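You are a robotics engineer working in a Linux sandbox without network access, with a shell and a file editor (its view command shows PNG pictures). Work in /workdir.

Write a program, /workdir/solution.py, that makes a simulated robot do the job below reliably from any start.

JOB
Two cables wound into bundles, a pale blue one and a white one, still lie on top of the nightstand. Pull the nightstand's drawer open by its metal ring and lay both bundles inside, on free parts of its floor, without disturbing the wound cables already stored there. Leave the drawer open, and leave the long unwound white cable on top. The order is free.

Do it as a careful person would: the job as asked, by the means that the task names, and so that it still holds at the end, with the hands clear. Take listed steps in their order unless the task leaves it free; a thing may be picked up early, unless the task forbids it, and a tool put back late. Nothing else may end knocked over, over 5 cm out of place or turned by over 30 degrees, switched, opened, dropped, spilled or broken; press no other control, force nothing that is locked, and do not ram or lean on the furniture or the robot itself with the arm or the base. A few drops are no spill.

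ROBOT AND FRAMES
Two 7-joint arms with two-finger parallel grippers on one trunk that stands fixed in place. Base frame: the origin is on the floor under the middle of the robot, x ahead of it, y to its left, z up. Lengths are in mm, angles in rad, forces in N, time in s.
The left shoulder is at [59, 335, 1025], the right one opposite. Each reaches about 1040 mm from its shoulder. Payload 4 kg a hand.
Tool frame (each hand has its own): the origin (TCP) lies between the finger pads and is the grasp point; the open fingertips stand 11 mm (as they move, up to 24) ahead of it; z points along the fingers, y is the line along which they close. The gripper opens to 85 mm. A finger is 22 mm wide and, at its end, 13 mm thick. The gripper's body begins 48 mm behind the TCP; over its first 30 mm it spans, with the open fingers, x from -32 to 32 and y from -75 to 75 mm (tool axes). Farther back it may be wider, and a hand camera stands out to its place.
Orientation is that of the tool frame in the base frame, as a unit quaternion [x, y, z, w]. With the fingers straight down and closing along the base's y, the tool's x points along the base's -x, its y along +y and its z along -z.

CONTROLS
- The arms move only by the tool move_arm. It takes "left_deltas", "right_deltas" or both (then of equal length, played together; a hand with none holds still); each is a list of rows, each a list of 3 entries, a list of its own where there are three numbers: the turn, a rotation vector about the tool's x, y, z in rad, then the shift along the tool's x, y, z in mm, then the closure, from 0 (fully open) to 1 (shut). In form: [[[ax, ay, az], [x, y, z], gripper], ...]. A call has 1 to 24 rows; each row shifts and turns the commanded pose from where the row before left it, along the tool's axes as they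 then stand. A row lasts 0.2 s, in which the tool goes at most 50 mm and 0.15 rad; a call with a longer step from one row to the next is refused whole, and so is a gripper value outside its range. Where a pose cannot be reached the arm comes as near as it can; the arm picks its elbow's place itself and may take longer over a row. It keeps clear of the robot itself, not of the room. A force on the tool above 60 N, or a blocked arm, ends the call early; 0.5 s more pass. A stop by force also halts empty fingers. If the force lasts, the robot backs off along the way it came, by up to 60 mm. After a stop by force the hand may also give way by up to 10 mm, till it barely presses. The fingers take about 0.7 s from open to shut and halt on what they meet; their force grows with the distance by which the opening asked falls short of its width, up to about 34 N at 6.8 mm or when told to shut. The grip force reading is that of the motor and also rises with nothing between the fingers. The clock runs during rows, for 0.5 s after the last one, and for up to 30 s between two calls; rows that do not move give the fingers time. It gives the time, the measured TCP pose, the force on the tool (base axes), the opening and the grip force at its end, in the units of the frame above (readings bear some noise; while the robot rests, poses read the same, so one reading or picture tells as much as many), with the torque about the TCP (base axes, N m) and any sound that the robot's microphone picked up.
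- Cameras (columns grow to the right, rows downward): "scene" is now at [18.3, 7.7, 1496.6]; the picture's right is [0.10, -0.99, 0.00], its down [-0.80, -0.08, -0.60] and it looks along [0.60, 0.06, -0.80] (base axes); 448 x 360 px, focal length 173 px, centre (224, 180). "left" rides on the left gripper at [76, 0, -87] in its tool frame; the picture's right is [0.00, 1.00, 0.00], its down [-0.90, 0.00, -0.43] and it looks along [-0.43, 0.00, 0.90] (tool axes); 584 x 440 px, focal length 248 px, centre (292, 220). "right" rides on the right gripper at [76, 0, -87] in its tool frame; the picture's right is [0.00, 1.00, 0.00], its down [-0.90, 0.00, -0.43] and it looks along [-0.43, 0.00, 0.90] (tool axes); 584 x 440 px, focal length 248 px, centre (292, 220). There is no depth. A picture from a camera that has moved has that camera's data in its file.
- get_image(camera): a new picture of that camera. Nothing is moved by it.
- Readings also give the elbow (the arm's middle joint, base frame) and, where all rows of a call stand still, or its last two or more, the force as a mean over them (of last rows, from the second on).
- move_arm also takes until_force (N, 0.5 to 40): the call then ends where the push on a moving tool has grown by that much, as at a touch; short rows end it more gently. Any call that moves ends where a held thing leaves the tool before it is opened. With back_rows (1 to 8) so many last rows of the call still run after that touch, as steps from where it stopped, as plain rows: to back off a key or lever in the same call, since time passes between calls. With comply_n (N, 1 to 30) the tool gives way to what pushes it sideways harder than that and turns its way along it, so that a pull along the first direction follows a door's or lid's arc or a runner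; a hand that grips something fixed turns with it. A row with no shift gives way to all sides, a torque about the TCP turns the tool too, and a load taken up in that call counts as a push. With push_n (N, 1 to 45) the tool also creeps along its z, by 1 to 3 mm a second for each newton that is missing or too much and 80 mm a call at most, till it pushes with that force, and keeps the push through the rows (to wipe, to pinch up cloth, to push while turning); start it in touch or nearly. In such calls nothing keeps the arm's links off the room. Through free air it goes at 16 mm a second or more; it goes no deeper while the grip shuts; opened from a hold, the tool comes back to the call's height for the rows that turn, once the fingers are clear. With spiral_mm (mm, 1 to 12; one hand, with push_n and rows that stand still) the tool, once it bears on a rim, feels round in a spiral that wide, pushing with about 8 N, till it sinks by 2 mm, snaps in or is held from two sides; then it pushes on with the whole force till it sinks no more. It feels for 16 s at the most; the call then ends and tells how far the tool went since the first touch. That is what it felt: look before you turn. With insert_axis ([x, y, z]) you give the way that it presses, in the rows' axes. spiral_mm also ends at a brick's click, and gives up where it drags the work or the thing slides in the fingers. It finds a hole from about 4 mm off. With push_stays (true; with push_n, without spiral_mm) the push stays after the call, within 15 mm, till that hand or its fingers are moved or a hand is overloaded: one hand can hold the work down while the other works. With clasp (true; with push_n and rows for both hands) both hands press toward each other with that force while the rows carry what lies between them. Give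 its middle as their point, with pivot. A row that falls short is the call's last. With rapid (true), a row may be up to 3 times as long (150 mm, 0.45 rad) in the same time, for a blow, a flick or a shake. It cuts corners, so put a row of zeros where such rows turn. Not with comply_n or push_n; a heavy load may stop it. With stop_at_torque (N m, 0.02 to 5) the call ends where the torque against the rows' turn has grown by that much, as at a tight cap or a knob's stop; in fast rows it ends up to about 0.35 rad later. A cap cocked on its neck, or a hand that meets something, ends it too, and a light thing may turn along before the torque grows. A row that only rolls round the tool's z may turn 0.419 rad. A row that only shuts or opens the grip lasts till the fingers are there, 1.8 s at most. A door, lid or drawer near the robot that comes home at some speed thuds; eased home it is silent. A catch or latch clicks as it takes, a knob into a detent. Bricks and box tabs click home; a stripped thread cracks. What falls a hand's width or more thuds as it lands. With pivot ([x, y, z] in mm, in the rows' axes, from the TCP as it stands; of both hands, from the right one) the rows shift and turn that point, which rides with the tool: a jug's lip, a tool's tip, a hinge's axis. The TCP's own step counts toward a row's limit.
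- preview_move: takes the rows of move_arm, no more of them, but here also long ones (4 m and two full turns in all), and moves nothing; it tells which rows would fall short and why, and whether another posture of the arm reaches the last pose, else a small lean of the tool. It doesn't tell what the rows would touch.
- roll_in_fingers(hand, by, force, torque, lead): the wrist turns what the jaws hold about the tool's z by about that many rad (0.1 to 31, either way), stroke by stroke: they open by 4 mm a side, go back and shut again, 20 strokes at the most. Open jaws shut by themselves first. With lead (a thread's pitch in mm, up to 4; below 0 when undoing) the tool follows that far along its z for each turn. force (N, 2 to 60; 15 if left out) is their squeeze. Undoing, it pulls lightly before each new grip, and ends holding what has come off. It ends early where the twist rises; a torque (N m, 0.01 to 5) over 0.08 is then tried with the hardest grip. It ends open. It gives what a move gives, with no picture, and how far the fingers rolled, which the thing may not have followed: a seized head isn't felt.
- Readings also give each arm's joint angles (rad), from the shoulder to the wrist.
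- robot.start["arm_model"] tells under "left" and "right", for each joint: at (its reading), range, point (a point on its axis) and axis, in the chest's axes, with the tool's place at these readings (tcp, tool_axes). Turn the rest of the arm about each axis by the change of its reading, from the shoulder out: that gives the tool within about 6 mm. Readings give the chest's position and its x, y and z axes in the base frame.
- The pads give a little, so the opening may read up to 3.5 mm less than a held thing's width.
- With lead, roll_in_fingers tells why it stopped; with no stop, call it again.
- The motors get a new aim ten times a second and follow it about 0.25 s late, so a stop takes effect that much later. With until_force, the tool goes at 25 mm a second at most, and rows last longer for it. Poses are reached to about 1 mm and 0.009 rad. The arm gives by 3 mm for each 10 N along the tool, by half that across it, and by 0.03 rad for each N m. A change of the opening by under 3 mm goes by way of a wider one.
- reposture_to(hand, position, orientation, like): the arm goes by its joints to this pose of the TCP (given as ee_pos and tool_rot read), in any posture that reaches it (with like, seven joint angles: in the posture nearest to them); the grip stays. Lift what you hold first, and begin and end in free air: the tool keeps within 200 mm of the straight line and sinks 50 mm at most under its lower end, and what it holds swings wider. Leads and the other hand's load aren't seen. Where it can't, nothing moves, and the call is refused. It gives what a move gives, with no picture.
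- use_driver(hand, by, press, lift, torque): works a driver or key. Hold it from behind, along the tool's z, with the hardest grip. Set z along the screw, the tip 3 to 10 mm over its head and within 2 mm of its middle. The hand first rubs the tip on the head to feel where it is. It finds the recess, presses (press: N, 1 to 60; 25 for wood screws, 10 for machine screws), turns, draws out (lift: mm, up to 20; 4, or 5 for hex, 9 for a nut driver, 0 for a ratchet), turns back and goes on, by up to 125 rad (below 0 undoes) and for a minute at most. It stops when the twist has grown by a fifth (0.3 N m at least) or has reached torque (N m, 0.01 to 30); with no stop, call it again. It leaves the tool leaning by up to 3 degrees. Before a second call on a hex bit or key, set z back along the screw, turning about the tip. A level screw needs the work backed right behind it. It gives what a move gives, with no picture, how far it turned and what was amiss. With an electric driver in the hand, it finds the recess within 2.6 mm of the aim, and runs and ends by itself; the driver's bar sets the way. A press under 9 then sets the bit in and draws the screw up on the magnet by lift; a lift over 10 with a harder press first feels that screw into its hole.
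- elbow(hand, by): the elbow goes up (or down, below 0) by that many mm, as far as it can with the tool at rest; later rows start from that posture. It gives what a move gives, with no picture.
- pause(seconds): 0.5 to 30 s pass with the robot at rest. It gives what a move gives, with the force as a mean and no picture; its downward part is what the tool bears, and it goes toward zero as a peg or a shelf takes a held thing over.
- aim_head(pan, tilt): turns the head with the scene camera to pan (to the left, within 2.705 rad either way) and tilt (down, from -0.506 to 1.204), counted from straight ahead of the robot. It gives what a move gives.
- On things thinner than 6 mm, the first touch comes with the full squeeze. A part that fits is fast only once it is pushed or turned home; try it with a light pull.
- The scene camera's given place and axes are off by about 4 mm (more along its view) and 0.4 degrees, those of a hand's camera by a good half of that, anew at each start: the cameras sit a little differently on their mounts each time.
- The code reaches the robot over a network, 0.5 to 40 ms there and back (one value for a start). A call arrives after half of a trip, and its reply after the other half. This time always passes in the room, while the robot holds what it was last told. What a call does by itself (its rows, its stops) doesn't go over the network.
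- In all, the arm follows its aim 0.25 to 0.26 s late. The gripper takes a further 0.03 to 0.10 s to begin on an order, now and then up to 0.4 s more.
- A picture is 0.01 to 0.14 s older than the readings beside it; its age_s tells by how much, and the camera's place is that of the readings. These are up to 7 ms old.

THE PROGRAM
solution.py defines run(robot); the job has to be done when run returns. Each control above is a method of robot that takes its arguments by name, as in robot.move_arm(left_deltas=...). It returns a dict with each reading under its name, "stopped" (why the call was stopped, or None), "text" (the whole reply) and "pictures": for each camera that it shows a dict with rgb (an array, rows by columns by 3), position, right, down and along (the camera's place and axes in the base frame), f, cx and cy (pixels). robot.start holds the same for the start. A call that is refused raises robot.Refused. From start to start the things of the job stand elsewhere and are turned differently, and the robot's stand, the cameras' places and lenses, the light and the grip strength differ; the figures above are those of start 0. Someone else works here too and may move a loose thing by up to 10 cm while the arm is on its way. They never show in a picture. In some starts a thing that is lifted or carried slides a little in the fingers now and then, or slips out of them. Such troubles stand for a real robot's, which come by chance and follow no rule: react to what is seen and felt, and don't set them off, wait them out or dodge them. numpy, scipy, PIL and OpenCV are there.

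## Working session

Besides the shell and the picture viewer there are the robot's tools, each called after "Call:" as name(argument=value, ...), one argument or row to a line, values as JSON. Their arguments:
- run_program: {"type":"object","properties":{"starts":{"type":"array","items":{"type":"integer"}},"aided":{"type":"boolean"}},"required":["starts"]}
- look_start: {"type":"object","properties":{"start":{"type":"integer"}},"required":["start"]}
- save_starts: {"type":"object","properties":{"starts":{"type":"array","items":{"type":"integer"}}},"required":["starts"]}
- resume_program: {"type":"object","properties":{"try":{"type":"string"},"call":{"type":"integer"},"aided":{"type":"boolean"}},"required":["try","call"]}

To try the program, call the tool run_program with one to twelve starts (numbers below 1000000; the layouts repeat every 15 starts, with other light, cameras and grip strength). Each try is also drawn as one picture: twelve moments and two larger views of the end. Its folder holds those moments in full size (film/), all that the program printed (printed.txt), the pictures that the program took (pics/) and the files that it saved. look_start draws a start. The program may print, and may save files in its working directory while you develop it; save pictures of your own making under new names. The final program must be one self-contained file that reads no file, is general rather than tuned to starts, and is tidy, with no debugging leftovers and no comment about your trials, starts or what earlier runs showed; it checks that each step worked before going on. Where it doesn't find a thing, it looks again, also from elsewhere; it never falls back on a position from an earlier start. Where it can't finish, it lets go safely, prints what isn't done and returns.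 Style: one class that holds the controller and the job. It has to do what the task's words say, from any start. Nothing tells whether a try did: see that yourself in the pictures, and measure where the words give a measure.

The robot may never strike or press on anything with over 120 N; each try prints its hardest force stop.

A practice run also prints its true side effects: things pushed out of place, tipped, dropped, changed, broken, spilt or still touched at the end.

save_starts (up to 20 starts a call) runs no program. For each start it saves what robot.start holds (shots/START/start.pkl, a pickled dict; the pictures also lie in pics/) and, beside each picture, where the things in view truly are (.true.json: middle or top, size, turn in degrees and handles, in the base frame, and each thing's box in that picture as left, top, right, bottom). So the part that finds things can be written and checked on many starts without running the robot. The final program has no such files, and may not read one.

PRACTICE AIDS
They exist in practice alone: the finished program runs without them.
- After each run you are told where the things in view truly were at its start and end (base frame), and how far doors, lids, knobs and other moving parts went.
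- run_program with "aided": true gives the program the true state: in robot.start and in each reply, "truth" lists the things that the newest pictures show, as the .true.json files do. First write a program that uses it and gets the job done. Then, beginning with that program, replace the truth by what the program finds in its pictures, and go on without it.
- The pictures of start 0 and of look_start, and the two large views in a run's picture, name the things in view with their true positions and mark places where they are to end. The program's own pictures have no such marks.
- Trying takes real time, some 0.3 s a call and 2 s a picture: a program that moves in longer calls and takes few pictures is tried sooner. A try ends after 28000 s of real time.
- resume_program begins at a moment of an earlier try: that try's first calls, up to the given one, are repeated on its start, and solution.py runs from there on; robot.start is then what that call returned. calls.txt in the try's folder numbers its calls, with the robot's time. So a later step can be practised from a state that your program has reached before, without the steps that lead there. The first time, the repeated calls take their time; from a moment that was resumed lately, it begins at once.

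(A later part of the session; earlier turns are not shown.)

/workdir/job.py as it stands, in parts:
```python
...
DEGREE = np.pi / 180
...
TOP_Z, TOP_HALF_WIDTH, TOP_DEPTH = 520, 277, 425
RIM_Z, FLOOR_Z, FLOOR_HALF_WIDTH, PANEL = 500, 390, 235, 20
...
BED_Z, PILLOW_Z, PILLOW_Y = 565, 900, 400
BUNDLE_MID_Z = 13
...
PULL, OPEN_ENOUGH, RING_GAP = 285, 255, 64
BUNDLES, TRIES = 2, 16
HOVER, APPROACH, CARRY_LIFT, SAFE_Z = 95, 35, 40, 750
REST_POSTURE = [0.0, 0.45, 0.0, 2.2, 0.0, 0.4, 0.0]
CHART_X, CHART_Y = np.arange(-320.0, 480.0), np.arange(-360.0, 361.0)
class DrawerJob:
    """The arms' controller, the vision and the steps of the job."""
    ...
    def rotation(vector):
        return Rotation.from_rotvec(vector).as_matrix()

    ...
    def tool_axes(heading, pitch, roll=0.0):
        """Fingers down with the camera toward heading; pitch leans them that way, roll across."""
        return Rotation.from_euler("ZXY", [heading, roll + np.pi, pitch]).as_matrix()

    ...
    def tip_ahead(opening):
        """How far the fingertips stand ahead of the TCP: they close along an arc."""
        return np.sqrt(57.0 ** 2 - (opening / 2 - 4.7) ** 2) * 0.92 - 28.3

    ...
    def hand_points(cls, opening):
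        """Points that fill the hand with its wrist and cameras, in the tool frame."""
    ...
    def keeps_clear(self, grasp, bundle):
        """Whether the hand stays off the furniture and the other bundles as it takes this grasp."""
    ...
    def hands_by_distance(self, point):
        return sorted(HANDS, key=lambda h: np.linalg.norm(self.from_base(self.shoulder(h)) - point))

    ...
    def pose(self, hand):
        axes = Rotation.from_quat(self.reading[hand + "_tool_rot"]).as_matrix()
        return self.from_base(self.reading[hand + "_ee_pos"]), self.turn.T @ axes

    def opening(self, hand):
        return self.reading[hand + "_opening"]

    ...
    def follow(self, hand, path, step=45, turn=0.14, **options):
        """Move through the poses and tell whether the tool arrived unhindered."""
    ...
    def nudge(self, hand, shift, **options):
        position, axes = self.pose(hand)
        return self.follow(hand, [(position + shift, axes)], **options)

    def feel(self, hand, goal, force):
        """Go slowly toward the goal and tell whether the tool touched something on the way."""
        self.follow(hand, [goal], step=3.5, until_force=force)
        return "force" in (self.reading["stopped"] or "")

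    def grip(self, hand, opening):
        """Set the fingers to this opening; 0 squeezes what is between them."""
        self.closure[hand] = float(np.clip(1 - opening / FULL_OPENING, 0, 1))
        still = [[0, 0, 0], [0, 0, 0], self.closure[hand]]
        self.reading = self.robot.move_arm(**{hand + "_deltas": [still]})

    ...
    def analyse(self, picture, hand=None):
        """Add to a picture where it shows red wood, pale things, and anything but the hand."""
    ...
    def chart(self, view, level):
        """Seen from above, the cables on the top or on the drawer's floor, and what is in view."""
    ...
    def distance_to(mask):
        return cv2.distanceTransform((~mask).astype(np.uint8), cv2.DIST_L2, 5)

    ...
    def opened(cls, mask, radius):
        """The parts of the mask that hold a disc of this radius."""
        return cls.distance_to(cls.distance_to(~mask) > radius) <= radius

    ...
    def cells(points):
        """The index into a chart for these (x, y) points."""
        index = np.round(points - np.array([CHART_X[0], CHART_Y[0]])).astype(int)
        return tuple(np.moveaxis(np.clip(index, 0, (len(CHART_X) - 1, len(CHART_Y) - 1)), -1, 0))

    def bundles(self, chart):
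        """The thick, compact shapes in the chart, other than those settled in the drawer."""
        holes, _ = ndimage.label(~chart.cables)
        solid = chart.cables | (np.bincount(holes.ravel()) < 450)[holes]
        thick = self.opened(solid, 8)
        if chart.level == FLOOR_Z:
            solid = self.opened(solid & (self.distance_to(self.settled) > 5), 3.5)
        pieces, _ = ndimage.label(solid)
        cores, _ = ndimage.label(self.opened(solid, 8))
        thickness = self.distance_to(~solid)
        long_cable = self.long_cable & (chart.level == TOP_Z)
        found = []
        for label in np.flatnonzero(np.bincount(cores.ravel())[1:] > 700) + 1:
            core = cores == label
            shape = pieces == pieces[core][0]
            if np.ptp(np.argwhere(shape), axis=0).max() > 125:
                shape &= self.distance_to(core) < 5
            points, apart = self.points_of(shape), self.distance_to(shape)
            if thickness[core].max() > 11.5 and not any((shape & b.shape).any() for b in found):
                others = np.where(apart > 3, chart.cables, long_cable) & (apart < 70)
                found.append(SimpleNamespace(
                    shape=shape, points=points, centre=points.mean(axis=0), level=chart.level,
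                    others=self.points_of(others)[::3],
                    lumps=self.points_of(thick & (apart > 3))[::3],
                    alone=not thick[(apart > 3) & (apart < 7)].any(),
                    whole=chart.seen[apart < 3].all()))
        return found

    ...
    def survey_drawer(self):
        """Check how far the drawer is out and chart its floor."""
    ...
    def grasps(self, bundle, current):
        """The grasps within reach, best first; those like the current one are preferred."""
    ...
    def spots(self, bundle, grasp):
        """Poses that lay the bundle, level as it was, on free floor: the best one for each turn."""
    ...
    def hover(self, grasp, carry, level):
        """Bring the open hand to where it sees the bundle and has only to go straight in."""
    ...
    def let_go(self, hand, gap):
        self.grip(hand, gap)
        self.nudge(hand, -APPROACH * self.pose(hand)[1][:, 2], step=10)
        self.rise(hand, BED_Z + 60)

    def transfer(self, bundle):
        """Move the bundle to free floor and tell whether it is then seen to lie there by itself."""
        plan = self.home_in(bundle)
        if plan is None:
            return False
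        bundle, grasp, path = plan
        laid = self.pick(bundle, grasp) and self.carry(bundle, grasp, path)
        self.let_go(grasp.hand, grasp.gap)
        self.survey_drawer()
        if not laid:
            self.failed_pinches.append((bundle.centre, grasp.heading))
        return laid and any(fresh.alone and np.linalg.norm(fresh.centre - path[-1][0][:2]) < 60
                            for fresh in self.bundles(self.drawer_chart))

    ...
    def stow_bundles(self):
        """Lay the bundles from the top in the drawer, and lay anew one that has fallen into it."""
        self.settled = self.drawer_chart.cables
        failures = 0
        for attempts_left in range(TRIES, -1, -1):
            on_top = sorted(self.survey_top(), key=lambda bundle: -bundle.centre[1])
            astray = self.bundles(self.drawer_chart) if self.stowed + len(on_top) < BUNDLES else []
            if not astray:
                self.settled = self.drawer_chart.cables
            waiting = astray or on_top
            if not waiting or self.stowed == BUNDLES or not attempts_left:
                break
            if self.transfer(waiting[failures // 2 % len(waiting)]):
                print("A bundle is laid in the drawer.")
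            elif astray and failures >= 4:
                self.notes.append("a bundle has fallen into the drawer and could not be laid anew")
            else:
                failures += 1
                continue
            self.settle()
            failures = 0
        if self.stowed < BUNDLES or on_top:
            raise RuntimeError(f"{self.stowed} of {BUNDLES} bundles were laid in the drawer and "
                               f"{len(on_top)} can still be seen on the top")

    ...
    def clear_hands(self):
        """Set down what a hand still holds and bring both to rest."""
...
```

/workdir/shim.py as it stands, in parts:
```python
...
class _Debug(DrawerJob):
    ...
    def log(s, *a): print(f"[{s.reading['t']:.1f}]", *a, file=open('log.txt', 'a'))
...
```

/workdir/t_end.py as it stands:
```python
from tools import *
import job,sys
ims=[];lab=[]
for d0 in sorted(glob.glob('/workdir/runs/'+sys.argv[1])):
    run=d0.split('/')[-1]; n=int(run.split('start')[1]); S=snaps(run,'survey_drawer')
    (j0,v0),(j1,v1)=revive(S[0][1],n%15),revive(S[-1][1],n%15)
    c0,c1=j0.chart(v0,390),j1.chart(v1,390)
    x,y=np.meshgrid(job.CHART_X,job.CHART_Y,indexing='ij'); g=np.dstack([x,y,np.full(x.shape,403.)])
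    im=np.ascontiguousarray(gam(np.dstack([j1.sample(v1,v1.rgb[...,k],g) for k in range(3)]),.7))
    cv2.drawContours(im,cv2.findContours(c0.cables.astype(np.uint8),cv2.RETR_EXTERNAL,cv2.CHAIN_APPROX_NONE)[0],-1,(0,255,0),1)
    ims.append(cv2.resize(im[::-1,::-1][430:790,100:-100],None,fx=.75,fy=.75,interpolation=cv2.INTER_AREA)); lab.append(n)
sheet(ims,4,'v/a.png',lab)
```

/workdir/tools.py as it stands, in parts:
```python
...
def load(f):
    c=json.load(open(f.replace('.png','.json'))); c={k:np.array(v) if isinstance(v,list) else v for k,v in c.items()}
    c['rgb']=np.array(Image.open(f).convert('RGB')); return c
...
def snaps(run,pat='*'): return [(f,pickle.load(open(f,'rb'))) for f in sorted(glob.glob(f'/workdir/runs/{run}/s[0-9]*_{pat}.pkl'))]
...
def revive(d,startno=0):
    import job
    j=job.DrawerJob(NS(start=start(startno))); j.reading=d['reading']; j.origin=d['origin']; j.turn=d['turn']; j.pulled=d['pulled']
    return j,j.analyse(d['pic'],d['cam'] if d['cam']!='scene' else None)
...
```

```bash
cd /workdir && python brief.py '026*' | cut -c1-190; python t_end.py '026*'
```

```text
== 026_start217
   [49.4] PULLED 285.6
 <move [ 24. -53.] looks 0>
   80.5 prev0 left [ 22. 63. 539.] head 345 tilt 18 roll 0 gap 85 cost 6.7 | g69.5/30.8 69.5 g0.1/24.8 <drop at [-165.  120.  578.] 0.1>
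   119.0 prev0 right [-58. 105. 408.] head 0 tilt 30 roll 0 gap 85 cost 9.3 | g71.7/30.6 71.7 71.7 71.7(T4.2) <move [87. -2.] looks 5>
   170.1 prev0 right [ 45. -83. 546.] head 55 tilt 12 roll 0 gap 51 cost 5.2 | g24.4/31.0 24.4 g0.0/25.0 <drop at [-152.    0.  584.] 0.0>
   212.3 prev8 right [-120. 1. 414.] head 340 tilt 0 roll 0 gap 52 cost 6.3 | g24.5/31.4 24.5 24.5 24.5(T2.8)
== 026_start218
   [53.5] PULLED 287.0
 <move [ 28. -12.] looks 0>
   85.5 prev0 left [ 39. 231. 538.] head 20 tilt 4 roll -4 gap 85 cost 8.3 | g74.4/21.9 74.4 g0.1/18.2 <drop at [-46. 132. 576.] 0.1>
   111.6 prev0 left [-101. 193. 419.] head 115 tilt 31 roll 8 gap 42 cost 6.6 | g17.8/22.0 17.8 17.8 17.8(T1.8)
   160.3 prev0 right [ 88. -49. 547.] head 0 tilt 13 roll -4 gap 51 cost 8.1 | g24.9/22.1 24.9 24.9 24.9(T1.5)
== 026_start305
   [49.8] PULLED 285.9
 <move [32. 71.] looks 5>
   81.3 prev0 left [ 63. 200. 541.] head 30 tilt 18 roll 0 gap 83 cost 8.3 | NOT-THERE
   103.7 prev0 left [ 40. 125. 539.] head 20 tilt 12 roll 0 gap 85 cost 7.3 | g62.0/23.6 0.2 SLIP@111.7[41, 124, 575] g0.0/19.4 <drop at [-103.  126.  580.] 0.0>
   133.1 prev0 left [-205. 69. 410.] head 215 tilt 24 roll 0 gap 85 cost 9.5 | g67.9/24.0 67.9 67.9 67.9(T2.8) <move [ 60. -28.] looks 5>
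   183.5 prev0 right [ 127. -128. 553.] head 80 tilt 23 roll 20 gap 51 cost 8.8 | NOT-THERE
   204.2 prev0 right [ 53. -95. 549.] head 85 tilt 13 roll 12 gap 56 cost 5.9 | g24.4/23.6 24.4 g0.2/19.4 <drop at [-98. 115. 588.] 0.2>
```

```bash
cd /workdir && tail -32 runs/026_start305/log.txt | grep -v "PARK\|follow.*True" | cut -c1-150 | head -8; cat > t_astray.py <<'E'
import sys; sys.path.insert(0,'/workdir')
from tools import *
import job
def case(run,n,k_settled,k_now=-1):
    S=[d for f,d in snaps(run,'survey_drawer')]
    j,v=revive(S[k_settled],n%15); settled=j.chart(v,390).cables
    j,v=revive(S[k_now],n%15); j.settled=settled; j.drawer_chart=j.chart(v,390); j.stowed=1
    return j,j.bundles(j.drawer_chart)
CASES=[('026_start305',305,-3),('024_start211',211,0,2),('024_start210',210,-2),('024_start218',218,0,1),('023_start14',14,-4)]
if __name__=='__main__':
  for c in CASES:
    j,B=case(*c)
    if not B: print(c,'none'); continue
    b=B[0]; G=j.grasps(b,None); K=[g for g in G if j.keeps_clear(g,b)]
    P=[g for g in K[:60] if j.spots(b,g)]
    print(c,b.centre.round(),len(B),'grasps',len(G),'clear',len(K),'with spot',len(P),[(g.hand,round(np.degrees(g.heading)),round(np.degrees(np.arccos(-g.axes[2,2]-1e-9))),round(g.cost,1)) for g in P[:3]])
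E
python t_astray.py
```

```text
[253.8]   preview 2 right hand would fall short: row 2 (row 2: joint 4 at its end (1 is at the shoulder); short by 50.0 mm and 0.017 rad; no clear pos
[253.8]   preview 8 right hand would fall short: row 6, 7, 8 (row 6: joint 7 at its end (1 is at the shoulder); short by 45.0 mm and 0.489 rad; no cle
[256.5] BUNDLES []
[256.5]   preview 2 left hand would fall short: row 2 (row 2: joint 4 at its end (1 is at the shoulder); short by 69.0 mm and 0.0 rad; no clear postur
[256.5]   preview 8 left hand would fall short: row 4, 5, 6, 7, 8 (row 4: joint 7 at its end (1 is at the shoulder); short by 10.0 mm and 0.262 rad; n
[261.5]   preview 2 left hand would fall short: row 2 (row 2: joint 4 at its end (1 is at the shoulder); short by 50.0 mm and 0.017 rad; no clear post
[261.5]   preview 8 left hand would fall short: row 6, 7, 8 (row 6: joint 7 at its end (1 is at the shoulder); short by 46.0 mm and 0.489 rad; no clea
[264.4] BUNDLES []
('026_start305', 305, -3) [-32. 137.] 1 grasps 1122 clear 0 with spot 0 []
('024_start211', 211, 0, 2) [ -6. 177.] 1 grasps 1312 clear 0 with spot 0 []
('024_start210', 210, -2) [-52. -83.] 1 grasps 450 clear 0 with spot 0 []
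('024_start218', 218, 0, 1) [-215.  183.] 1 grasps 4721 clear 0 with spot 0 []
('023_start14', 14, -4) [-35.  36.] 1 grasps 1546 clear 0 with spot 0 []
```

```bash
cd /workdir && cat > t_astray2.py <<'E'
from t_astray import *
from job import *
def clear(j,g,b,pos):
    shape=j.hand_points(g.gap); far=3000
    boxes=[((0,0,RIM_Z),(far,TOP_HALF_WIDTH,TOP_Z)),((-j.pulled,0,0),(PANEL-j.pulled,TOP_HALF_WIDTH,RIM_Z)),((-j.pulled,FLOOR_HALF_WIDTH,0),(far,far,RIM_Z)),((-far,TOP_HALF_WIDTH+30,0),(far,far,BED_Z)),((-50,PILLOW_Y,0),(far,far,PILLOW_Z))]
    p=(shape@g.axes.T+np.array(pos)[:,None]).reshape(-1,3); p[:,1]=abs(p[:,1])
    return all(np.linalg.norm(p-np.clip(p,l,h),axis=1).min()>7 for l,h in boxes)
for c in CASES:
    j,B=case(*c); b=B[0]; G=j.grasps(b,None); K=[]; nl=0
    for g in G:
        pts=j.hand_points(g.gap)@g.axes.T+g.position; low=pts[pts[:,2]<420,:2]
        if not clear(j,g,b,[g.position]): continue
        if len(b.lumps) and cKDTree(b.lumps).query(low)[0].min()<4: nl+=1; continue
        for back in (0,30,60,90):
            near=g.position-35*g.axes[:,2]; out=near-back*X
            if clear(j,g,b,[near,out]+[out+h*Z for h in range(20,130,20)]): K.append((g,back)); break
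    print(c,len(K),'lumps',nl,[(g.hand,round(np.degrees(g.heading)),round(np.degrees(np.arccos(-g.axes[2,2]-1e-9))),round(g.cost,1),k,len(j.spots(b,g))) for g,k in K[:3]])
E
python t_astray2.py
```

```text
('026_start305', 305, -3) 13 lumps 16 [('right', 50, 48, np.float64(23.1), 30, 8), ('right', 50, 42, np.float64(23.9), 30, 10), ('right', 50, 54, np.float64(24.1), 30, 2)]
('024_start211', 211, 0, 2) 11 lumps 0 [('left', 40, 54, np.float64(10.8), 30, 6), ('left', 40, 60, np.float64(11.8), 30, 2), ('left', 40, 54, np.float64(12.6), 30, 9)]
('024_start210', 210, -2) 0 lumps 275 []
('024_start218', 218, 0, 1) 0 lumps 0 []
('023_start14', 14, -4) 4 lumps 55 [('left', 60, 48, np.float64(22.5), 30, 15), ('left', 60, 48, np.float64(23.4), 0, 14), ('left', 60, 49, np.float64(25.1), 0, 15)]
```

```bash
cd /workdir && cp job.py job_v4.py && python - <<'E'
s=open('job.py').read()
def rep(a,b):
    global s
    assert s.count(a)==1,(a,s.count(a)); s=s.replace(a,b)
rep('''        if chart.level == FLOOR_Z:
            solid = self.opened(solid & (self.distance_to(self.settled) > 5), 3.5)
        pieces, _ = ndimage.label(solid)
        cores, _ = ndimage.label(self.opened(solid, 8))
''','''        girth = 8 if chart.level == TOP_Z else 6
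        if chart.level == FLOOR_Z:
            solid = self.opened(solid & (self.distance_to(self.settled) > 5), 3.5)
        pieces, _ = ndimage.label(solid)
        cores, _ = ndimage.label(self.opened(solid, girth))
''')
rep('''            if thickness[core].max() > 11.5 and not any((shape & b.shape).any() for b in found):
''','''            known = any((shape & other.shape).any() for other in found)
            if thickness[core].max() > 1.44 * girth and not known:
''')
rep('''    def transfer(self, bundle):
''','''    def drags(self, bundle):
        """Yield fingertip touches on a bundle in the drawer, each with a way to open floor."""
        from_cables = self.distance_to(self.settled)
        from_walls = self.distance_to(~self.drawer_chart.bounds | (CHART_X > 0)[:, None])
        ways = [DRAG * self.rotation(angle * Z)[:, 0] for angle in np.arange(24) * 15 * DEGREE]
        room = [np.minimum(from_walls - 30, from_cables)[self.cells(bundle.points + way[:2])].min()
                for way in ways]
        way = ways[np.argmax(room)]
        if max(room) < 10 or from_cables[self.cells(bundle.points + way[:2] / 2)].min() < 5:
            return
        tip = np.append(bundle.centre, FLOOR_Z + BUNDLE_MID_Z)
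        for pitch, turn in product((24, 36, 48), (0, 30, -30, 60, -60, 90, -90)):
            axes = self.tool_axes(np.arctan2(-way[1], -way[0]) + turn * DEGREE, pitch * DEGREE)
            position = tip - self.tip_ahead(0) * axes[:, 2]
            for hand in self.hands_by_distance(tip):
                touch, end = (SimpleNamespace(hand=hand, position=place, axes=axes, gap=0)
                              for place in (position, position + way))
                if self.keeps_clear(touch, bundle) and self.keeps_clear(end, bundle):
                    yield touch, way

    def drag_out(self, bundle):
        """Draw a fallen bundle that no grasp reaches onto open floor with the shut fingertips."""
        for touch, way in self.drags(bundle):
            hand, axes = touch.hand, touch.axes
            if self.hover(touch, [(touch.position + way, axes)], FLOOR_Z):
                self.grip(hand, 0)
                if not self.feel(hand, (touch.position - APPROACH * axes[:, 2], axes), 6):
                    self.feel(hand, (touch.position, axes), 4)
                    self.nudge(hand, way, step=4, until_force=15)
                self.let_go(hand, 0)
                self.survey_drawer()
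                return

    def transfer(self, bundle):
''')
rep('''        if plan is None:
            return False
''','''        if plan is None:
            if bundle.level == FLOOR_Z:
                self.drag_out(bundle)
            return False
''')
rep("HOVER, APPROACH, CARRY_LIFT, SAFE_Z = 95, 35, 40, 750","HOVER, APPROACH, CARRY_LIFT, DRAG, SAFE_Z = 95, 35, 40, 80, 750")
open('job.py','w').write(s)
E
python - <<'E'
import sys; sys.path.insert(0,'/workdir')
from t_astray import *
for c in CASES+[('026_start218',218,0,2)]:
    j,B=case(*c); b=B[0]; D=list(j.drags(b))
    print(c,len(B),b.centre.round(),b.alone,len(D),[(t.hand,round(np.degrees(np.arctan2(t.axes[1,2],t.axes[0,2]))),round(np.degrees(np.arccos(-t.axes[2,2]))),w.round().tolist()) for t,w in D[:1]])
E
```

```text
('026_start305', 305, -3) 1 [-32. 137.] True 2 [('left', 15, 36, [-77.0, -21.0, 0.0])]
('024_start211', 211, 0, 2) 1 [ -6. 177.] True 0 []
('024_start210', 210, -2) 1 [-52. -83.] False 0 []
('024_start218', 218, 0, 1) 1 [-215.  183.] True 4 [('left', 135, 36, [57.0, -57.0, 0.0])]
('023_start14', 14, -4) 1 [-35.  36.] False 0 []
('026_start218', 218, 0, 2) 1 [-186.  166.] True 8 [('left', 120, 24, [40.0, -69.0, 0.0])]
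```

```bash
cd /workdir && python - <<'E'
s=open('job.py').read()
a=s.index('    def drags(self'); b=s.index('    def drag_out(')
s=s[:a]+'''    def drags(self, bundle):
        """Yield fingertip touches on a bundle in the drawer, each with a way to open floor."""
        from_cables = self.distance_to(self.settled)
        from_walls = self.distance_to(~self.drawer_chart.bounds | (CHART_X > 0)[:, None])
        room = np.minimum(from_cables, from_walls)
        ways = [DRAG * self.rotation(angle * Z)[:2, 0] for angle in np.arange(24) * 15 * DEGREE]
        ways = [way for way in ways if all(from_cables[self.cells(bundle.points + part * way)].min() > 3
                                           for part in (0.25, 0.5, 0.75, 1))]
        if not ways:
            return
        way = max(ways, key=lambda way: np.percentile(room[self.cells(bundle.points + way)], 10))
        heading = np.arctan2(-way[1], -way[0])
        for lead, pitch, turn in product((0, 0.15, 0.3), (24, 36, 48), (0, 30, -30, 60, -60)):
            axes = self.tool_axes(heading + turn * DEGREE, pitch * DEGREE)
            tip = np.append(bundle.centre + lead * way, FLOOR_Z + BUNDLE_MID_Z)
            start = tip - self.tip_ahead(0) * axes[:, 2]
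            for hand in self.hands_by_distance(tip):
                touches = [SimpleNamespace(hand=hand, position=place, axes=axes, gap=0)
                           for place in (start, start + np.append(way, 0))]
                if all(self.keeps_clear(touch, bundle) for touch in touches):
                    yield touches

'''+s[b:]
a=s.index('    def drag_out('); b=s.index('    def transfer(')
s=s[:a]+'''    def drag_out(self, bundle):
        """Draw a fallen bundle that no grasp reaches onto open floor with the shut fingertips."""
        for start, end in self.drags(bundle):
            hand, axes = start.hand, start.axes
            if self.hover(start, [(end.position, axes)], FLOOR_Z):
                self.grip(hand, 0)
                if not self.feel(hand, (start.position - APPROACH * axes[:, 2], axes), 6):
                    self.feel(hand, (start.position, axes), 4)
                    self.nudge(hand, end.position - start.position, step=4, until_force=15)
                self.let_go(hand, 0)
                self.survey_drawer()
                return

'''+s[b:]
s=s.replace('"""Yield fingertip touches on a bundle in the drawer, each with a way to open floor."""','"""Yield the first and last fingertip poses of strokes that draw a bundle to open floor."""')
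open('job.py','w').write(s)
E
python - <<'E'
import sys; sys.path.insert(0,'/workdir')
from t_astray import *
for c in CASES:
    j,B=case(*c); b=B[0]; D=list(j.drags(b))
    print(c,b.centre.round(),len(D),[(t.hand,round(np.degrees(np.arctan2(t.axes[1,2],t.axes[0,2]))),round(np.degrees(np.arccos(-t.axes[2,2]))),t.position.round().tolist(),(e.position-t.position).round().tolist()) for t,e in D[:1]])
E
for r in 026_start305 024_start211 024_start218 023_start14; do echo $r; grep "STAGE drop" runs/$r/log.txt | cut -c1-50; done; grep -n "s get_image" runs/026_start305/calls.txt | sed -n 20,26p
```

```text
('026_start305', 305, -3) [-32. 137.] 14 [('left', 15, 36, [-46.0, 133.0, 422.0], [-77.0, -21.0, 0.0])]
('024_start211', 211, 0, 2) [ -6. 177.] 2 [('left', 30, 48, [-42.0, 156.0, 419.0], [-69.0, -40.0, 0.0])]
('024_start210', 210, -2) [-52. -83.] 0 []
('024_start218', 218, 0, 1) [-215.  183.] 10 [('left', 135, 36, [-205.0, 173.0, 422.0], [57.0, -57.0, 0.0])]
('023_start14', 14, -4) [-35.  36.] 0 []
026_start305
[114.8] STAGE drop at [-103.  126.  580.] 0.0
[216.3] STAGE drop at [-98. 115. 588.] 0.2
024_start211
[106.7] STAGE drop at [-163.  118.  577.] 0.0
[199.2] STAGE drop at [-129.   77.  590.] 0.0
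024_start218
[94.6] STAGE drop at [-45. 132. 577.] 0.0
[268.2] STAGE drop at [ 60.  44. 586.] 0.1
023_start14
[80.4] STAGE drop at [-126.  108.  576.] 0.0
[118.6] STAGE drop at [-158.  101.  578.] 0.1
[188.6] STAGE drop at [-95. -17. 587.] 0.0
112:112 188.7 s get_image
118:118 194.8 s get_image
121:121 196.9 s get_image
124:124 201.7 s get_image
130:130 209.2 s get_image
139:139 222.6 s get_image
142:142 224.7 s get_image
```

```bash
cd /workdir && for r in 024_start211 024_start218; do echo $r; grep "s get_image" runs/$r/calls.txt | sed -n 6,12p | tr '\n' ';'; echo; done; cat > exp_resume.py <<'E'

import glob as _glob
def run(robot):
    run_,n,k,stowed=CASE
    S=[_pickle.load(open(f,'rb')) for f in sorted(_glob.glob(f'/workdir/runs/{run_}/s[0-9]*_survey_drawer.pkl'))]
    st=_pickle.load(open(f'/workdir/shots/{n%15}/start.pkl','rb'))
    for key in ('arm_model','chest position','chest axes'): robot.start.setdefault(key,st[key])
    j=_Debug(robot); d=S[k]; now=j.reading
    j.reading=d['reading']; j.origin=d['origin']; j.turn=d['turn']; j.pulled=d['pulled']
    j.settled=j.chart(j.analyse(d['pic'],d['cam']),FLOOR_Z).cables; j.reading=now; j.stowed=stowed
    j.survey_drawer()
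    for k in range(4):
        B=j.bundles(j.drawer_chart); print(B[0].centre.round())
        if j.transfer(B[0]): print('laid'); break
    j.clear_hands()
E
(cat job.py shim.py exp_resume.py; echo "CASE=('026_start305',305,-3,1)") > solution.py; python - <<'E'
import glob; print([f[-22:] for f in sorted(glob.glob('/workdir/runs/026_start305/*survey_drawer.pkl'))])
E
```

```text
024_start211
39 75.8 s get_image;45 81.9 s get_image;48 84.8 s get_image;51 89.3 s get_image;57 97.5 s get_image;67 111.8 s get_image;70 114.7 s get_image;
024_start218
37 80.2 s get_image;43 88.1 s get_image;53 100.7 s get_image;56 103.6 s get_image;59 124.5 s get_image;62 134.8 s get_image;65 153.6 s get_image;
['/s03_survey_drawer.pkl', '/s09_survey_drawer.pkl', '/s14_survey_drawer.pkl', '/s17_survey_drawer.pkl', '/s21_survey_drawer.pkl', '/s25_survey_drawer.pkl']
```

Call:
resume_program(
  try="026_start305",
  call=138,
  aided=true,
)

```text
start 305: the program ran to its end; ended at 271 s after 26 calls; force stops 1, the hardest at 76 N; side effects: hank was dropped, not set down; picture: runs/027_start305/film.png
truly, at the start (base frame, mm): nightstand drawer middle [900.0, 0.0, 419.0], slid to 0.0 (shut 0.0, open 300.0); wound cable middle [748.0, 122.0, 529.0], turned -63.0 degrees; wound cable middle [803.0, -93.0, 534.0], turned 78.0 degrees; handset middle [564.0, -577.0, 606.0], turned -90.0 degrees; telephone middle [565.0, -625.0, 571.0], turned -90.0 degrees; nightstand drawer ring middle [708.0, 0.0, 435.0], turned to 0.0 degrees (shut 0.0, open 100.0)
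truly, at the end (base frame, mm): nightstand drawer middle [645.0, 0.0, 419.0], slid to 254.5 (shut 0.0, open 300.0); wound cable middle [592.0, 13.0, 399.0], turned -92.0 degrees; nightstand drawer top [626.0, 0.0, 390.0], turned -90.0 degrees; wound cable middle [593.0, 103.0, 404.0], turned -24.0 degrees; handset middle [564.0, -577.0, 606.0], turned -90.0 degrees; star key middle [523.0, -634.0, 585.0], slid to -0.0 (shut 0.0, open 2.0); seven key middle [547.0, -634.0, 585.0], slid to -0.0 (shut 0.0, open 2.0); four key middle [571.0, -634.0, 585.0], slid to -0.0 (shut 0.0, open 2.0); zero key middle [523.0, -656.0, 585.0], slid to -0.0 (shut 0.0, open 2.0); telephone middle [565.0, -625.0, 571.0], turned -90.0 degrees; one key middle [595.0, -634.0, 585.0], slid to -0.0 (shut 0.0, open 2.0); eight key middle [547.0, -656.0, 585.0], slid to -0.0 (shut 0.0, open 2.0); handset cord middle [322.0, -633.0, 559.0]; five key middle [571.0, -656.0, 585.0], slid to -0.0 (shut 0.0, open 2.0); hash key middle [523.0, -678.0, 585.0], slid to -0.0 (shut 0.0, open 2.0); two key middle [595.0, -656.0, 585.0], slid to -0.0 (shut 0.0, open 2.0)
truly, parts that move: nightstand drawer slides from 0 (shut) to 300 (open) mm: 0 at the start, 0 to 281 on the way, 254.5 at the end; nightstand drawer ring turns from 0 (shut) to 100 (open) degrees: 0 at the start, 0 to 59.6 on the way, 0.2 at the end; room light switch turns from -4 (shut) to 4 (open) degrees: 4.5 at the start, 4.5 to 4.5 on the way, 4.5 at the end; wall bed lamp switch turns from -4 (shut) to 4 (open) degrees: -4.5 at the start, -4.5 to -4.5 on the way, -4.5 at the end; window bed lamp switch turns from -4 (shut) to 4 (open) degrees: -4.5 at the start, -4.5 to -4.5 on the way, -4.5 at the end; hall light switch turns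 from -4 (shut) to 4 (open) degrees: 4.5 at the start, 4.5 to 4.5 on the way, 4.5 at the end; night light switch turns from -4 (shut) to 4 (open) degrees: -4.5 at the start, -4.5 to -4.5 on the way, -4.5 at the end; please clean switch turns from -4 (shut) to 4 (open) degrees: -4.5 at the start, -4.5 to -4.5 on the way, -4.5 at the end
[-99. 117.]
laid
```

```bash
cd /workdir && cut -c1-200 runs/027_start305/log.txt | sed 's/ q \[.*elb [0-9]*//' | head -30; grep -i "force\|stop" runs/027_start305/calls.txt | head -5 | cut -c1-200
```

```text
[220.3] follow right [-215.    1.  750.] err [ 0.2  0.  -0.4] F [-0.2, -0.5, 0.5] op 85.2 True  
[223.6] PARK right [-0.1, 0.4, -0.0, 2.2, -0.0, 0.4, 0.1] 
[226.9] follow left [-215.    0.  733.] err [-3.9 -1.1  0.8] F [-0.1, 1.0, -0.2] op 85.1 True  
[226.9] BUNDLES [(390, [621.0, 117.0], 4477, True, False)]
[232.0] follow left [-95. 121. 602.] err [2.  0.3 0.6] F [-0.1, 0.9, -0.2] op 85.1 True  
[232.0] BUNDLES [(390, [621.0, 123.0], 4241, True, False)]
[235.3] follow left [-98. 123. 606.] err [-1.   0.3 -0. ] F [-0.3, -0.2, -0.2] op 85.1 True  
[235.3] PICK left [-98. 123. 416.] head 65 tilt 0 roll 0 gap 62 cost 8.6
[236.3] grip 62 62.4 0.2 
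[246.3] follow left [-98. 123. 451.] err [-0.4 -0.5  3. ] F [0.3, -0.6, 0.4] op 62.4 True  
[249.1] follow left [-98. 123. 416.] err [ 1.2 -0.8 -1.4] F [0.9, 1.0, 0.3] op 62.4 True  
[250.8] grip 0 46.2 24.3 
[253.1] follow left [-98. 123. 586.] err [0.1 0.6 2.1] F [-0.6, 0.2, 0.0] op 46.2 True  
[256.9] follow left [-123.   -7.  451.] err [ 0.3 -1.5 -1.1] F [0.9, 0.4, -0.9] op 46.1 True  
[259.6] follow left [-123.   -7.  415.] err [-1.6 -0.1  0.4] F [0.2, -0.6, 1.1] op 45.6 True  
[260.6] grip 62 61.9 0.0 
[261.9] follow left [-125.   -7.  449.] err [0.9 0.  0.9] F [0.0, 0.0, -0.1] op 61.9 True  
[264.0] follow left [-124.   -7.  625.] err [ 0.2 -2.7 -0.8] F [0.1, -0.1, 0.5] op 61.9 True  
[266.4] follow left [-194.   -0.  733.] err [-0.6  4.6  0.3] F [0.7, 0.9, -0.2] op 85.2 True  
[266.4] BUNDLES [(390, [598.0, 10.0], 2600, True, True), (390, [613.0, 85.0], 1635, True, False)]
[267.8] follow left [-194.    5.  750.] err [ 0.  -1.   1.8] F [-0.5, -0.4, -0.9] op 85.2 True  
[270.7] PARK left [-0.1, 0.4, -0.0, 2.2, -0.0, 0.4, 0.1] 
```

```bash
cd /workdir && cat > exp_edge.py <<'E'

class _Edge(_Debug):
    drops=0
    def carry(s,bundle,grasp,path):
        if not hasattr(s,'rng'): s.rng=np.random.default_rng(int(abs(s.robot.start['left_ee_pos'][0]*10+s.robot.start['right_ee_pos'][1]*1000)))
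        if s.drops>=DROPS*(s.stowed+1): return super().carry(bundle,grasp,path)
        s.drops+=1; hand=grasp.hand; r=s.rng
        goal=np.array([-r.uniform(25,45),r.uniform(110,190),path[0][0][2]]) if r.random()<.75 else np.array([-r.uniform(200,225),r.uniform(170,195),path[0][0][2]])
        s.follow(hand,path[:1],step=20,turn=.1); s.follow(hand,[(goal,grasp.axes)],step=20,turn=.1)
        s.grip(hand,s.opening(hand)+16); s.grip(hand,85); s.log('STAGE drop at',s.pose(hand)[0].round())
        return False
    def drag_out(s,b):
        s.log('STAGE drag',b.centre.round()); super().drag_out(b); s.log('STAGE to',[x.centre.round() for x in DrawerJob.bundles(s,s.drawer_chart)])
DROPS=2
def run(robot): _Edge(robot).run()
E
cat job.py shim.py exp_edge.py > solution.py; python -c "import solution"
```

```text
(no output)
```

Call:
run_program(
  starts=[306,308,309,311],
  aided=true,
)

```text
start 306: the program ran to its end; ended at 232 s after 130 calls; force stops 0; side effects: hank was dropped, not set down; hank was dropped, not set down; picture: runs/028_start306/film.png
truly, at the start (base frame, mm): nightstand drawer middle [850.0, 50.0, 419.0], slid to 0.0 (shut 0.0, open 300.0); wound cable middle [724.0, 252.0, 529.0], turned -85.0 degrees; wound cable middle [735.0, -47.0, 534.0], turned -143.0 degrees; small plug middle [768.0, 53.0, 523.0], turned 123.0 degrees; nightstand drawer ring middle [658.0, 50.0, 435.0], turned to 0.0 degrees (shut 0.0, open 100.0); wide plug middle [883.0, -82.0, 524.0], turned -171.0 degrees
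truly, at the end (base frame, mm): nightstand drawer middle [568.0, 50.0, 419.0], slid to 282.1 (shut 0.0, open 300.0); wound cable middle [718.0, 236.0, 399.0], turned 54.0 degrees; nightstand drawer top [548.0, 50.0, 390.0], turned -90.0 degrees; wound cable middle [728.0, 179.0, 404.0], turned -153.0 degrees; handset middle [514.0, -527.0, 606.0], turned -90.0 degrees; star key middle [473.0, -584.0, 585.0], slid to -0.0 (shut 0.0, open 2.0); seven key middle [497.0, -584.0, 585.0], slid to -0.0 (shut 0.0, open 2.0); four key middle [521.0, -584.0, 585.0], slid to -0.0 (shut 0.0, open 2.0); telephone middle [515.0, -575.0, 571.0], turned -90.0 degrees; one key middle [545.0, -584.0, 585.0], slid to -0.0 (shut 0.0, open 2.0); zero key middle [473.0, -606.0, 585.0], slid to -0.0 (shut 0.0, open 2.0); eight key middle [497.0, -606.0, 585.0], slid to -0.0 (shut 0.0, open 2.0); five key middle [521.0, -606.0, 585.0], slid to -0.0 (shut 0.0, open 2.0); two key middle [545.0, -606.0, 585.0], slid to -0.0 (shut 0.0, open 2.0); hash key middle [473.0, -628.0, 585.0], slid to -0.0 (shut 0.0, open 2.0); nine key middle [497.0, -628.0, 585.0], slid to -0.0 (shut 0.0, open 2.0)
truly, parts that move: nightstand drawer slides from 0 (shut) to 300 (open) mm: 0 at the start, 0 to 282.1 on the way, 282.1 at the end; nightstand drawer ring turns from 0 (shut) to 100 (open) degrees: 0 at the start, 0 to 56.8 on the way, 0.3 at the end; room light switch turns from -4 (shut) to 4 (open) degrees: 4.5 at the start, 4.5 to 4.5 on the way, 4.5 at the end; hall light switch turns from -4 (shut) to 4 (open) degrees: 4.5 at the start, 4.5 to 4.5 on the way, 4.5 at the end; please clean switch turns from -4 (shut) to 4 (open) degrees: -4.5 at the start, -4.5 to -4.5 on the way, -4.5 at the end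; star key slides from 0 (shut) to 2 (open) mm: -0 at the start, -0 to -0 on the way, -0 at the end; seven key slides from 0 (shut) to 2 (open) mm: -0 at the start, -0 to -0 on the way, -0 at the end; four key slides from 0 (shut) to 2 (open) mm: -0 at the start, -0 to -0 on the way, -0 at the end
The drawer is open by 285 mm.
Not done: a bundle has fallen into the drawer and could not be laid anew; a bundle has fallen into the drawer and could not be laid anew.

start 308: the program ran to its end; ended at 393 s after 207 calls; force stops 0; side effects: hank was dropped, not set down; picture: runs/028_start308/film.png
truly, at the start (base frame, mm): nightstand drawer middle [850.0, 0.0, 419.0], slid to 0.0 (shut 0.0, open 300.0); wound cable middle [707.0, 234.0, 529.0], turned -37.0 degrees; wound cable middle [767.0, -57.0, 534.0], turned -1.0 degrees; small plug middle [768.0, 3.0, 523.0], turned 123.0 degrees; nightstand drawer ring middle [658.0, 0.0, 435.0], turned to 0.0 degrees (shut 0.0, open 100.0); wide plug middle [883.0, -132.0, 524.0], turned -171.0 degrees
truly, at the end (base frame, mm): nightstand drawer middle [566.0, 0.0, 419.0], slid to 284.2 (shut 0.0, open 300.0); wound cable middle [492.0, 168.0, 399.0], turned -116.0 degrees; nightstand drawer top [546.0, 0.0, 390.0], turned -90.0 degrees; wound cable middle [480.0, 222.0, 414.0], turned 1.0 degrees; handset middle [514.0, -577.0, 606.0], turned -90.0 degrees; star key middle [473.0, -634.0, 585.0], slid to -0.0 (shut 0.0, open 2.0); seven key middle [497.0, -634.0, 585.0], slid to -0.0 (shut 0.0, open 2.0); four key middle [521.0, -634.0, 585.0], slid to -0.0 (shut 0.0, open 2.0); telephone middle [515.0, -625.0, 571.0], turned -90.0 degrees; one key middle [545.0, -634.0, 585.0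], slid to -0.0 (shut 0.0, open 2.0); zero key middle [473.0, -656.0, 585.0], slid to -0.0 (shut 0.0, open 2.0); eight key middle [497.0, -656.0, 585.0], slid to -0.0 (shut 0.0, open 2.0); five key middle [521.0, -656.0, 585.0], slid to -0.0 (shut 0.0, open 2.0); two key middle [545.0, -656.0, 585.0], slid to -0.0 (shut 0.0, open 2.0); hash key middle [473.0, -678.0, 585.0], slid to -0.0 (shut 0.0, open 2.0); nine key middle [497.0, -678.0, 585.0], slid to -0.0 (shut 0.0, open 2.0)
truly, parts that move: nightstand drawer slides from 0 (shut) to 300 (open) mm: 0 at the start, 0 to 284.2 on the way, 284.2 at the end; nightstand drawer ring turns from 0 (shut) to 100 (open) degrees: 0 at the start, 0 to 59.5 on the way, 0 at the end; room light switch turns from -4 (shut) to 4 (open) degrees: 4.5 at the start, 4.5 to 4.5 on the way, 4.5 at the end; hall light switch turns from -4 (shut) to 4 (open) degrees: 4.5 at the start, 4.5 to 4.5 on the way, 4.5 at the end; wall bed lamp switch turns from -4 (shut) to 4 (open) degrees: -4.5 at the start, -4.5 to -4.5 on the way, -4.5 at the end; please clean switch turns from -4 (shut) to 4 (open) degrees: -4.5 at the start, -4.5 to -4.5 on the way, -4.5 at the end; do not disturb switch turns from -4 (shut) to 4 (open) degrees: -4.5 at the start, -4.5 to -4.5 on the way, -4.5 at the end; star key slides from 0 (shut) to 2 (open) mm: -0 at the start, -0 to -0 on the way, -0 at the end
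The drawer is open by 287 mm.
Not done: a bundle has fallen into the drawer and could not be laid anew; a bundle has fallen into the drawer and could not be laid anew.

start 309: the program ran to its end; ended at 378 s after 216 calls; force stops 0; side effects: hank was dropped, not set down; picture: runs/028_start309/film.png
truly, at the start (base frame, mm): nightstand drawer middle [850.0, -49.0, 419.0], slid to 0.0 (shut 0.0, open 300.0); wound cable middle [729.0, 65.0, 529.0], turned -112.0 degrees; wound cable middle [724.0, -151.0, 534.0], turned -69.0 degrees; nightstand drawer ring middle [658.0, -49.0, 435.0], turned to 0.0 degrees (shut 0.0, open 100.0); small plug middle [768.0, -46.0, 523.0], turned 123.0 degrees; handset middle [514.0, -627.0, 606.0], turned -90.0 degrees
truly, at the end (base frame, mm): nightstand drawer middle [567.0, -49.0, 419.0], slid to 282.9 (shut 0.0, open 300.0); wound cable middle [707.0, 70.0, 399.0], turned 44.0 degrees; nightstand drawer top [547.0, -49.0, 390.0], turned -90.0 degrees; wound cable middle [723.0, 85.0, 417.0], turned 168.0 degrees; handset middle [514.0, -627.0, 606.0], turned -90.0 degrees; star key middle [473.0, -684.0, 585.0], slid to -0.0 (shut 0.0, open 2.0); seven key middle [497.0, -684.0, 585.0], slid to -0.0 (shut 0.0, open 2.0); four key middle [521.0, -684.0, 585.0], slid to -0.0 (shut 0.0, open 2.0); telephone middle [515.0, -675.0, 571.0], turned -90.0 degrees; one key middle [545.0, -684.0, 585.0], slid to -0.0 (shut 0.0, open 2.0); zero key middle [473.0, -706.0, 585.0], slid to -0.0 (shut 0.0, open 2.0); eight key middle [497.0, -706.0, 585.0], slid to -0.0 (shut 0.0, open 2.0); five key middle [521.0, -706.0, 585.0], slid to -0.0 (shut 0.0, open 2.0); two key middle [545.0, -706.0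, 585.0], slid to -0.0 (shut 0.0, open 2.0)
truly, parts that move: nightstand drawer slides from 0 (shut) to 300 (open) mm: 0 at the start, 0 to 283.2 on the way, 282.9 at the end; nightstand drawer ring turns from 0 (shut) to 100 (open) degrees: 0 at the start, 0 to 58.8 on the way, -0 at the end; hall light switch turns from -4 (shut) to 4 (open) degrees: 4.5 at the start, 4.5 to 4.5 on the way, 4.5 at the end; room light switch turns from -4 (shut) to 4 (open) degrees: 4.5 at the start, 4.5 to 4.5 on the way, 4.5 at the end; please clean switch turns from -4 (shut) to 4 (open) degrees: -4.5 at the start, -4.5 to -4.5 on the way, -4.5 at the end; wall bed lamp switch turns from -4 (shut) to 4 (open) degrees: -4.5 at the start, -4.5 to -4.5 on the way, -4.5 at the end; window bed lamp switch turns from -4 (shut) to 4 (open) degrees: -4.5 at the start, -4.5 to -4.5 on the way, -4.5 at the end; do not disturb switch turns from -4 (shut) to 4 (open) degrees: -4.5 at the start, -4.5 to -4.5 on the way, -4.5 at the end
The drawer is open by 286 mm.
Not done: a bundle has fallen into the drawer and could not be laid anew; 1 of 2 bundles were laid in the drawer and 0 can still be seen on the top.

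start 311: the program ran to its end; ended at 433 s after 250 calls; force stops 0; side effects: hank was dropped, not set down; hank was dropped, not set down; picture: runs/028_start311/film.png
truly, at the start (base frame, mm): nightstand drawer middle [850.0, 50.0, 419.0], slid to 0.0 (shut 0.0, open 300.0); wound cable middle [733.0, 281.0, 529.0], turned -152.0 degrees; wound cable middle [829.0, -5.0, 534.0], turned -3.0 degrees; small plug middle [768.0, 53.0, 523.0], turned 123.0 degrees; nightstand drawer ring middle [658.0, 50.0, 435.0], turned to 0.0 degrees (shut 0.0, open 100.0); wide plug middle [883.0, -82.0, 524.0], turned -171.0 degrees; handset middle [514.0, -527.0, 606.0], turned -90.0 degrees
truly, at the end (base frame, mm): nightstand drawer middle [565.0, 50.0, 419.0], slid to 284.9 (shut 0.0, open 300.0); wound cable middle [446.0, 249.0, 399.0], turned 17.0 degrees; nightstand drawer top [545.0, 50.0, 390.0], turned -90.0 degrees; wound cable middle [484.0, 270.0, 411.0], turned 12.0 degrees; handset middle [514.0, -527.0, 606.0], turned -90.0 degrees; star key middle [473.0, -584.0, 585.0], slid to -0.0 (shut 0.0, open 2.0); seven key middle [497.0, -584.0, 585.0], slid to -0.0 (shut 0.0, open 2.0); four key middle [521.0, -584.0, 585.0], slid to -0.0 (shut 0.0, open 2.0); telephone middle [515.0, -575.0, 571.0], turned -90.0 degrees; one key middle [545.0, -584.0, 585.0], slid to -0.0 (shut 0.0, open 2.0); zero key middle [473.0, -606.0, 585.0], slid to -0.0 (shut 0.0, open 2.0); eight key middle [497.0, -606.0, 585.0], slid to -0.0 (shut 0.0, open 2.0); five key middle [521.0, -606.0, 585.0], slid to -0.0 (shut 0.0, open 2.0); two key middle [545.0, -606.0, 585.0], slid to -0.0 (shut 0.0, open 2.0); hash key middle [473.0, -628.0, 585.0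], slid to -0.0 (shut 0.0, open 2.0); nine key middle [497.0, -628.0, 585.0], slid to -0.0 (shut 0.0, open 2.0)
truly, parts that move: nightstand drawer slides from 0 (shut) to 300 (open) mm: 0 at the start, 0 to 284.9 on the way, 284.9 at the end; nightstand drawer ring turns from 0 (shut) to 100 (open) degrees: 0 at the start, 0 to 54.8 on the way, 0.4 at the end; room light switch turns from -4 (shut) to 4 (open) degrees: 4.5 at the start, 4.5 to 4.5 on the way, 4.5 at the end; hall light switch turns from -4 (shut) to 4 (open) degrees: 4.5 at the start, 4.5 to 4.5 on the way, 4.5 at the end; please clean switch turns from -4 (shut) to 4 (open) degrees: -4.5 at the start, -4.5 to -4.5 on the way, -4.5 at the end; do not disturb switch turns from -4 (shut) to 4 (open) degrees: -4.5 at the start, -4.5 to -4.5 on the way, -4.5 at the end; star key slides from 0 (shut) to 2 (open) mm: -0 at the start, -0 to -0 on the way, -0 at the end; seven key slides from 0 (shut) to 2 (open) mm: -0 at the start, -0 to -0 on the way, -0 at the end
The drawer is open by 288 mm.
Not done: a bundle has fallen into the drawer and could not be laid anew; a bundle has fallen into the drawer and could not be laid anew.
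```

```bash
cd /workdir && python brief.py '028*' | grep -v PULLED | sed 's/head.*cost//; s/array//g; s/  */ /g' | cut -c1-330; python t_end.py '028*'
```

```text
== 028_start306
 71.6 prev0 left [ 63. 202. 537.] 5.0 | g70.4/37.1 70.4 70.4 <drop at [-27. 153. 576.]> <drag [ 17. 172.]> <to [([ 17., 172.])]> <drag [ 17. 172.]> <to [([ 17., 172.])]> <drag [ 17. 172.]> <to [([ 17., 172.])]> <drag [ 17. 172.]> <to [([ 17., 172.])]>
 141.1 prev0 right [ 72. -101. 546.] 4.8 | g24.7/36.8 24.7 24.7 <drop at [-27. 150. 588.]> <drag [ 23. 110.]> <to [([ 23., 110.])]> <drag [ 23. 110.]> <to [([ 23., 110.])]> <drag [ 23. 110.]> <to [([ 23., 110.])]> <drag [ 23. 110.]> <to [([ 23., 110.])]>
== 028_start308
 79.2 prev0 left [ 40. 231. 538.] 7.7 | g74.0/30.0 74.0 74.0 <drop at [-208. 176. 579.]>
 111.2 prev0 left [-130. 138. 406.] 6.0 | g69.7/30.0 69.7 69.7 <drop at [-35. 148. 576.]>
 160.2 prev0 left [-76. 194. 414.] 18.8 | g72.1/29.5 0.0 SLIP@176.3[-75, 195, 433]
 194.8 prev0 left [-108. 199. 409.] 10.7 | g72.1/30.3 63.5 63.5 0.2 SLIP@216.8[-165, 119, 429]
 232.5 prev0 left [-182. 147. 414.] 8.6 | g28.9/30.1
 272.0 prev0 right [ 92. -46. 546.] 5.5 | g24.3/30.3 24.3 24.0 <drop at [-206. 181. 584.]> <drag [-199. 221.]> <to [([-199., 221.])]> <drag [-199. 221.]> <to [([-199., 221.])]> <drag [-199. 221.]> <to [([-199., 221.])]> <drag [-199. 221.]> <to [([-199., 221.])]>
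== 028_start309
 75.8 prev0 left [ 57. 112. 539.] 6.2 | g69.2/28.6 69.2 69.2 <drop at [-39. 141. 578.]>
 107.5 prev0 left [-37. 127. 412.] 13.5 | g27.4/29.2 <drag [-12. 128.]> g0.0/22.8 0.0 0.0(T7.3) 0.0 g0.0/22.6 0.0 0.0 85.1 <to [([ -4., 126.])]> <drag [ -4. 126.]> g0.1/22.9 0.1 0.1(T7.3) 0.1 g0.1/23.0 0.1 0.1 85.3 <to [([ 1., 124.])]> <drag [ 1. 124.]> g0.2/23.9 0.2 0.2 0.2 g0.2/23.5 0.2 0.2 84.8 <to [([ 2., 124.])]>
 251.9 prev0 right [ 60. -96. 545.] 6.4 | g24.0/29.6 24.0 24.0 <drop at [-29. 117. 585.]>
 293.9 prev0 right [-121. 181. 421.] 22.1 | [miss -1.4 -0.7 0.2] g33.2/30.0 33.2 33.2 <drop at [-30. 166. 591.]>
 334.2 prev0 left [-111. 67. 414.] 4.7 | g25.0/30.0 25.0 25.0 <drop at [-42. 112. 584.]>
== 028_start311
 73.4 prev0 left [ 60. 233. 536.] 6.3 | g74.6/43.7 74.6 74.6 <drop at [-207. 176. 578.]> <drag [-219. 193.]> <to [([-219., 193.])]> <drag [-219. 193.]> <to [([-219., 193.])]> <drag [-219. 193.]> <to [([-219., 193.])]> <drag [-219. 193.]> <to [([-219., 193.])]>
 208.1 prev56 right [150. -46. 548.] 7.3 | g24.0/43.6 24.0 24.0 <drop at [-23. 134. 587.]>
 246.4 prev4 left [-118. 136. 414.] 4.5 | g24.4/43.2 24.4 24.4 <drop at [-44. 175. 586.]> <drag [-166. 215.]> g0.0/35.5 0.0 0.0(T16.) 0.0 g0.0/35.0 0.0 0.0 84.7 <to [([-165., 216.])]> <drag [-165. 216.]> g0.0/34.8 0.0 0.0(T16.7) 0.0 g0.0/35.4 0.0 0.0 85.2 <to [([-165., 215.])]> <drag [-165. 215.]> g0.0/33.6 0.0 0.0(T16.7) 0.0 g0
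```

```bash
cd /workdir && python - <<'E'
s=open('job.py').read()
def rep(a,b):
    global s
    assert s.count(a)==1,(a,s.count(a)); s=s.replace(a,b)
a=s.index('    def drags(self'); b=s.index('    def transfer(')
s=s[:a]+s[b:]
rep('''            if bundle.level == FLOOR_Z:
                self.drag_out(bundle)
''','')
rep("HOVER, APPROACH, CARRY_LIFT, DRAG, SAFE_Z = 95, 35, 40, 80, 750","HOVER, APPROACH, CARRY_LIFT, SAFE_Z = 95, 35, 40, 750")
rep("BUNDLES, TRIES = 2, 16","BUNDLES, TRIES, TRIES_FOR_FALLEN = 2, 18, 6")
rep("astray and failures >= 4","astray and failures >= TRIES_FOR_FALLEN")
open('job.py','w').write(s)
E
diff job_v4.py job.py; cp job.py solution.py; python -c "import solution"; awk 'length>100' solution.py | wc -l; grep -n "#" solution.py | grep -v -- "-----"; grep -nic "open(\|pickle\|truth" solution.py
```

```text
36c36
< BUNDLES, TRIES = 2, 16
---
> BUNDLES, TRIES, TRIES_FOR_FALLEN = 2, 18, 6
356a357
>         girth = 8 if chart.level == TOP_Z else 6
360c361
<         cores, _ = ndimage.label(self.opened(solid, 8))
---
>         cores, _ = ndimage.label(self.opened(solid, girth))
370c371,372
<             if thickness[core].max() > 11.5 and not any((shape & b.shape).any() for b in found):
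---
>             known = any((shape & other.shape).any() for other in found)
>             if thickness[core].max() > 1.44 * girth and not known:
844c846
<             elif astray and failures >= 4:
---
>             elif astray and failures >= TRIES_FOR_FALLEN:
0
21:# The furniture's dimensions.
28:# The robot's dimensions and limits.
34:# The job's settings.
0
```

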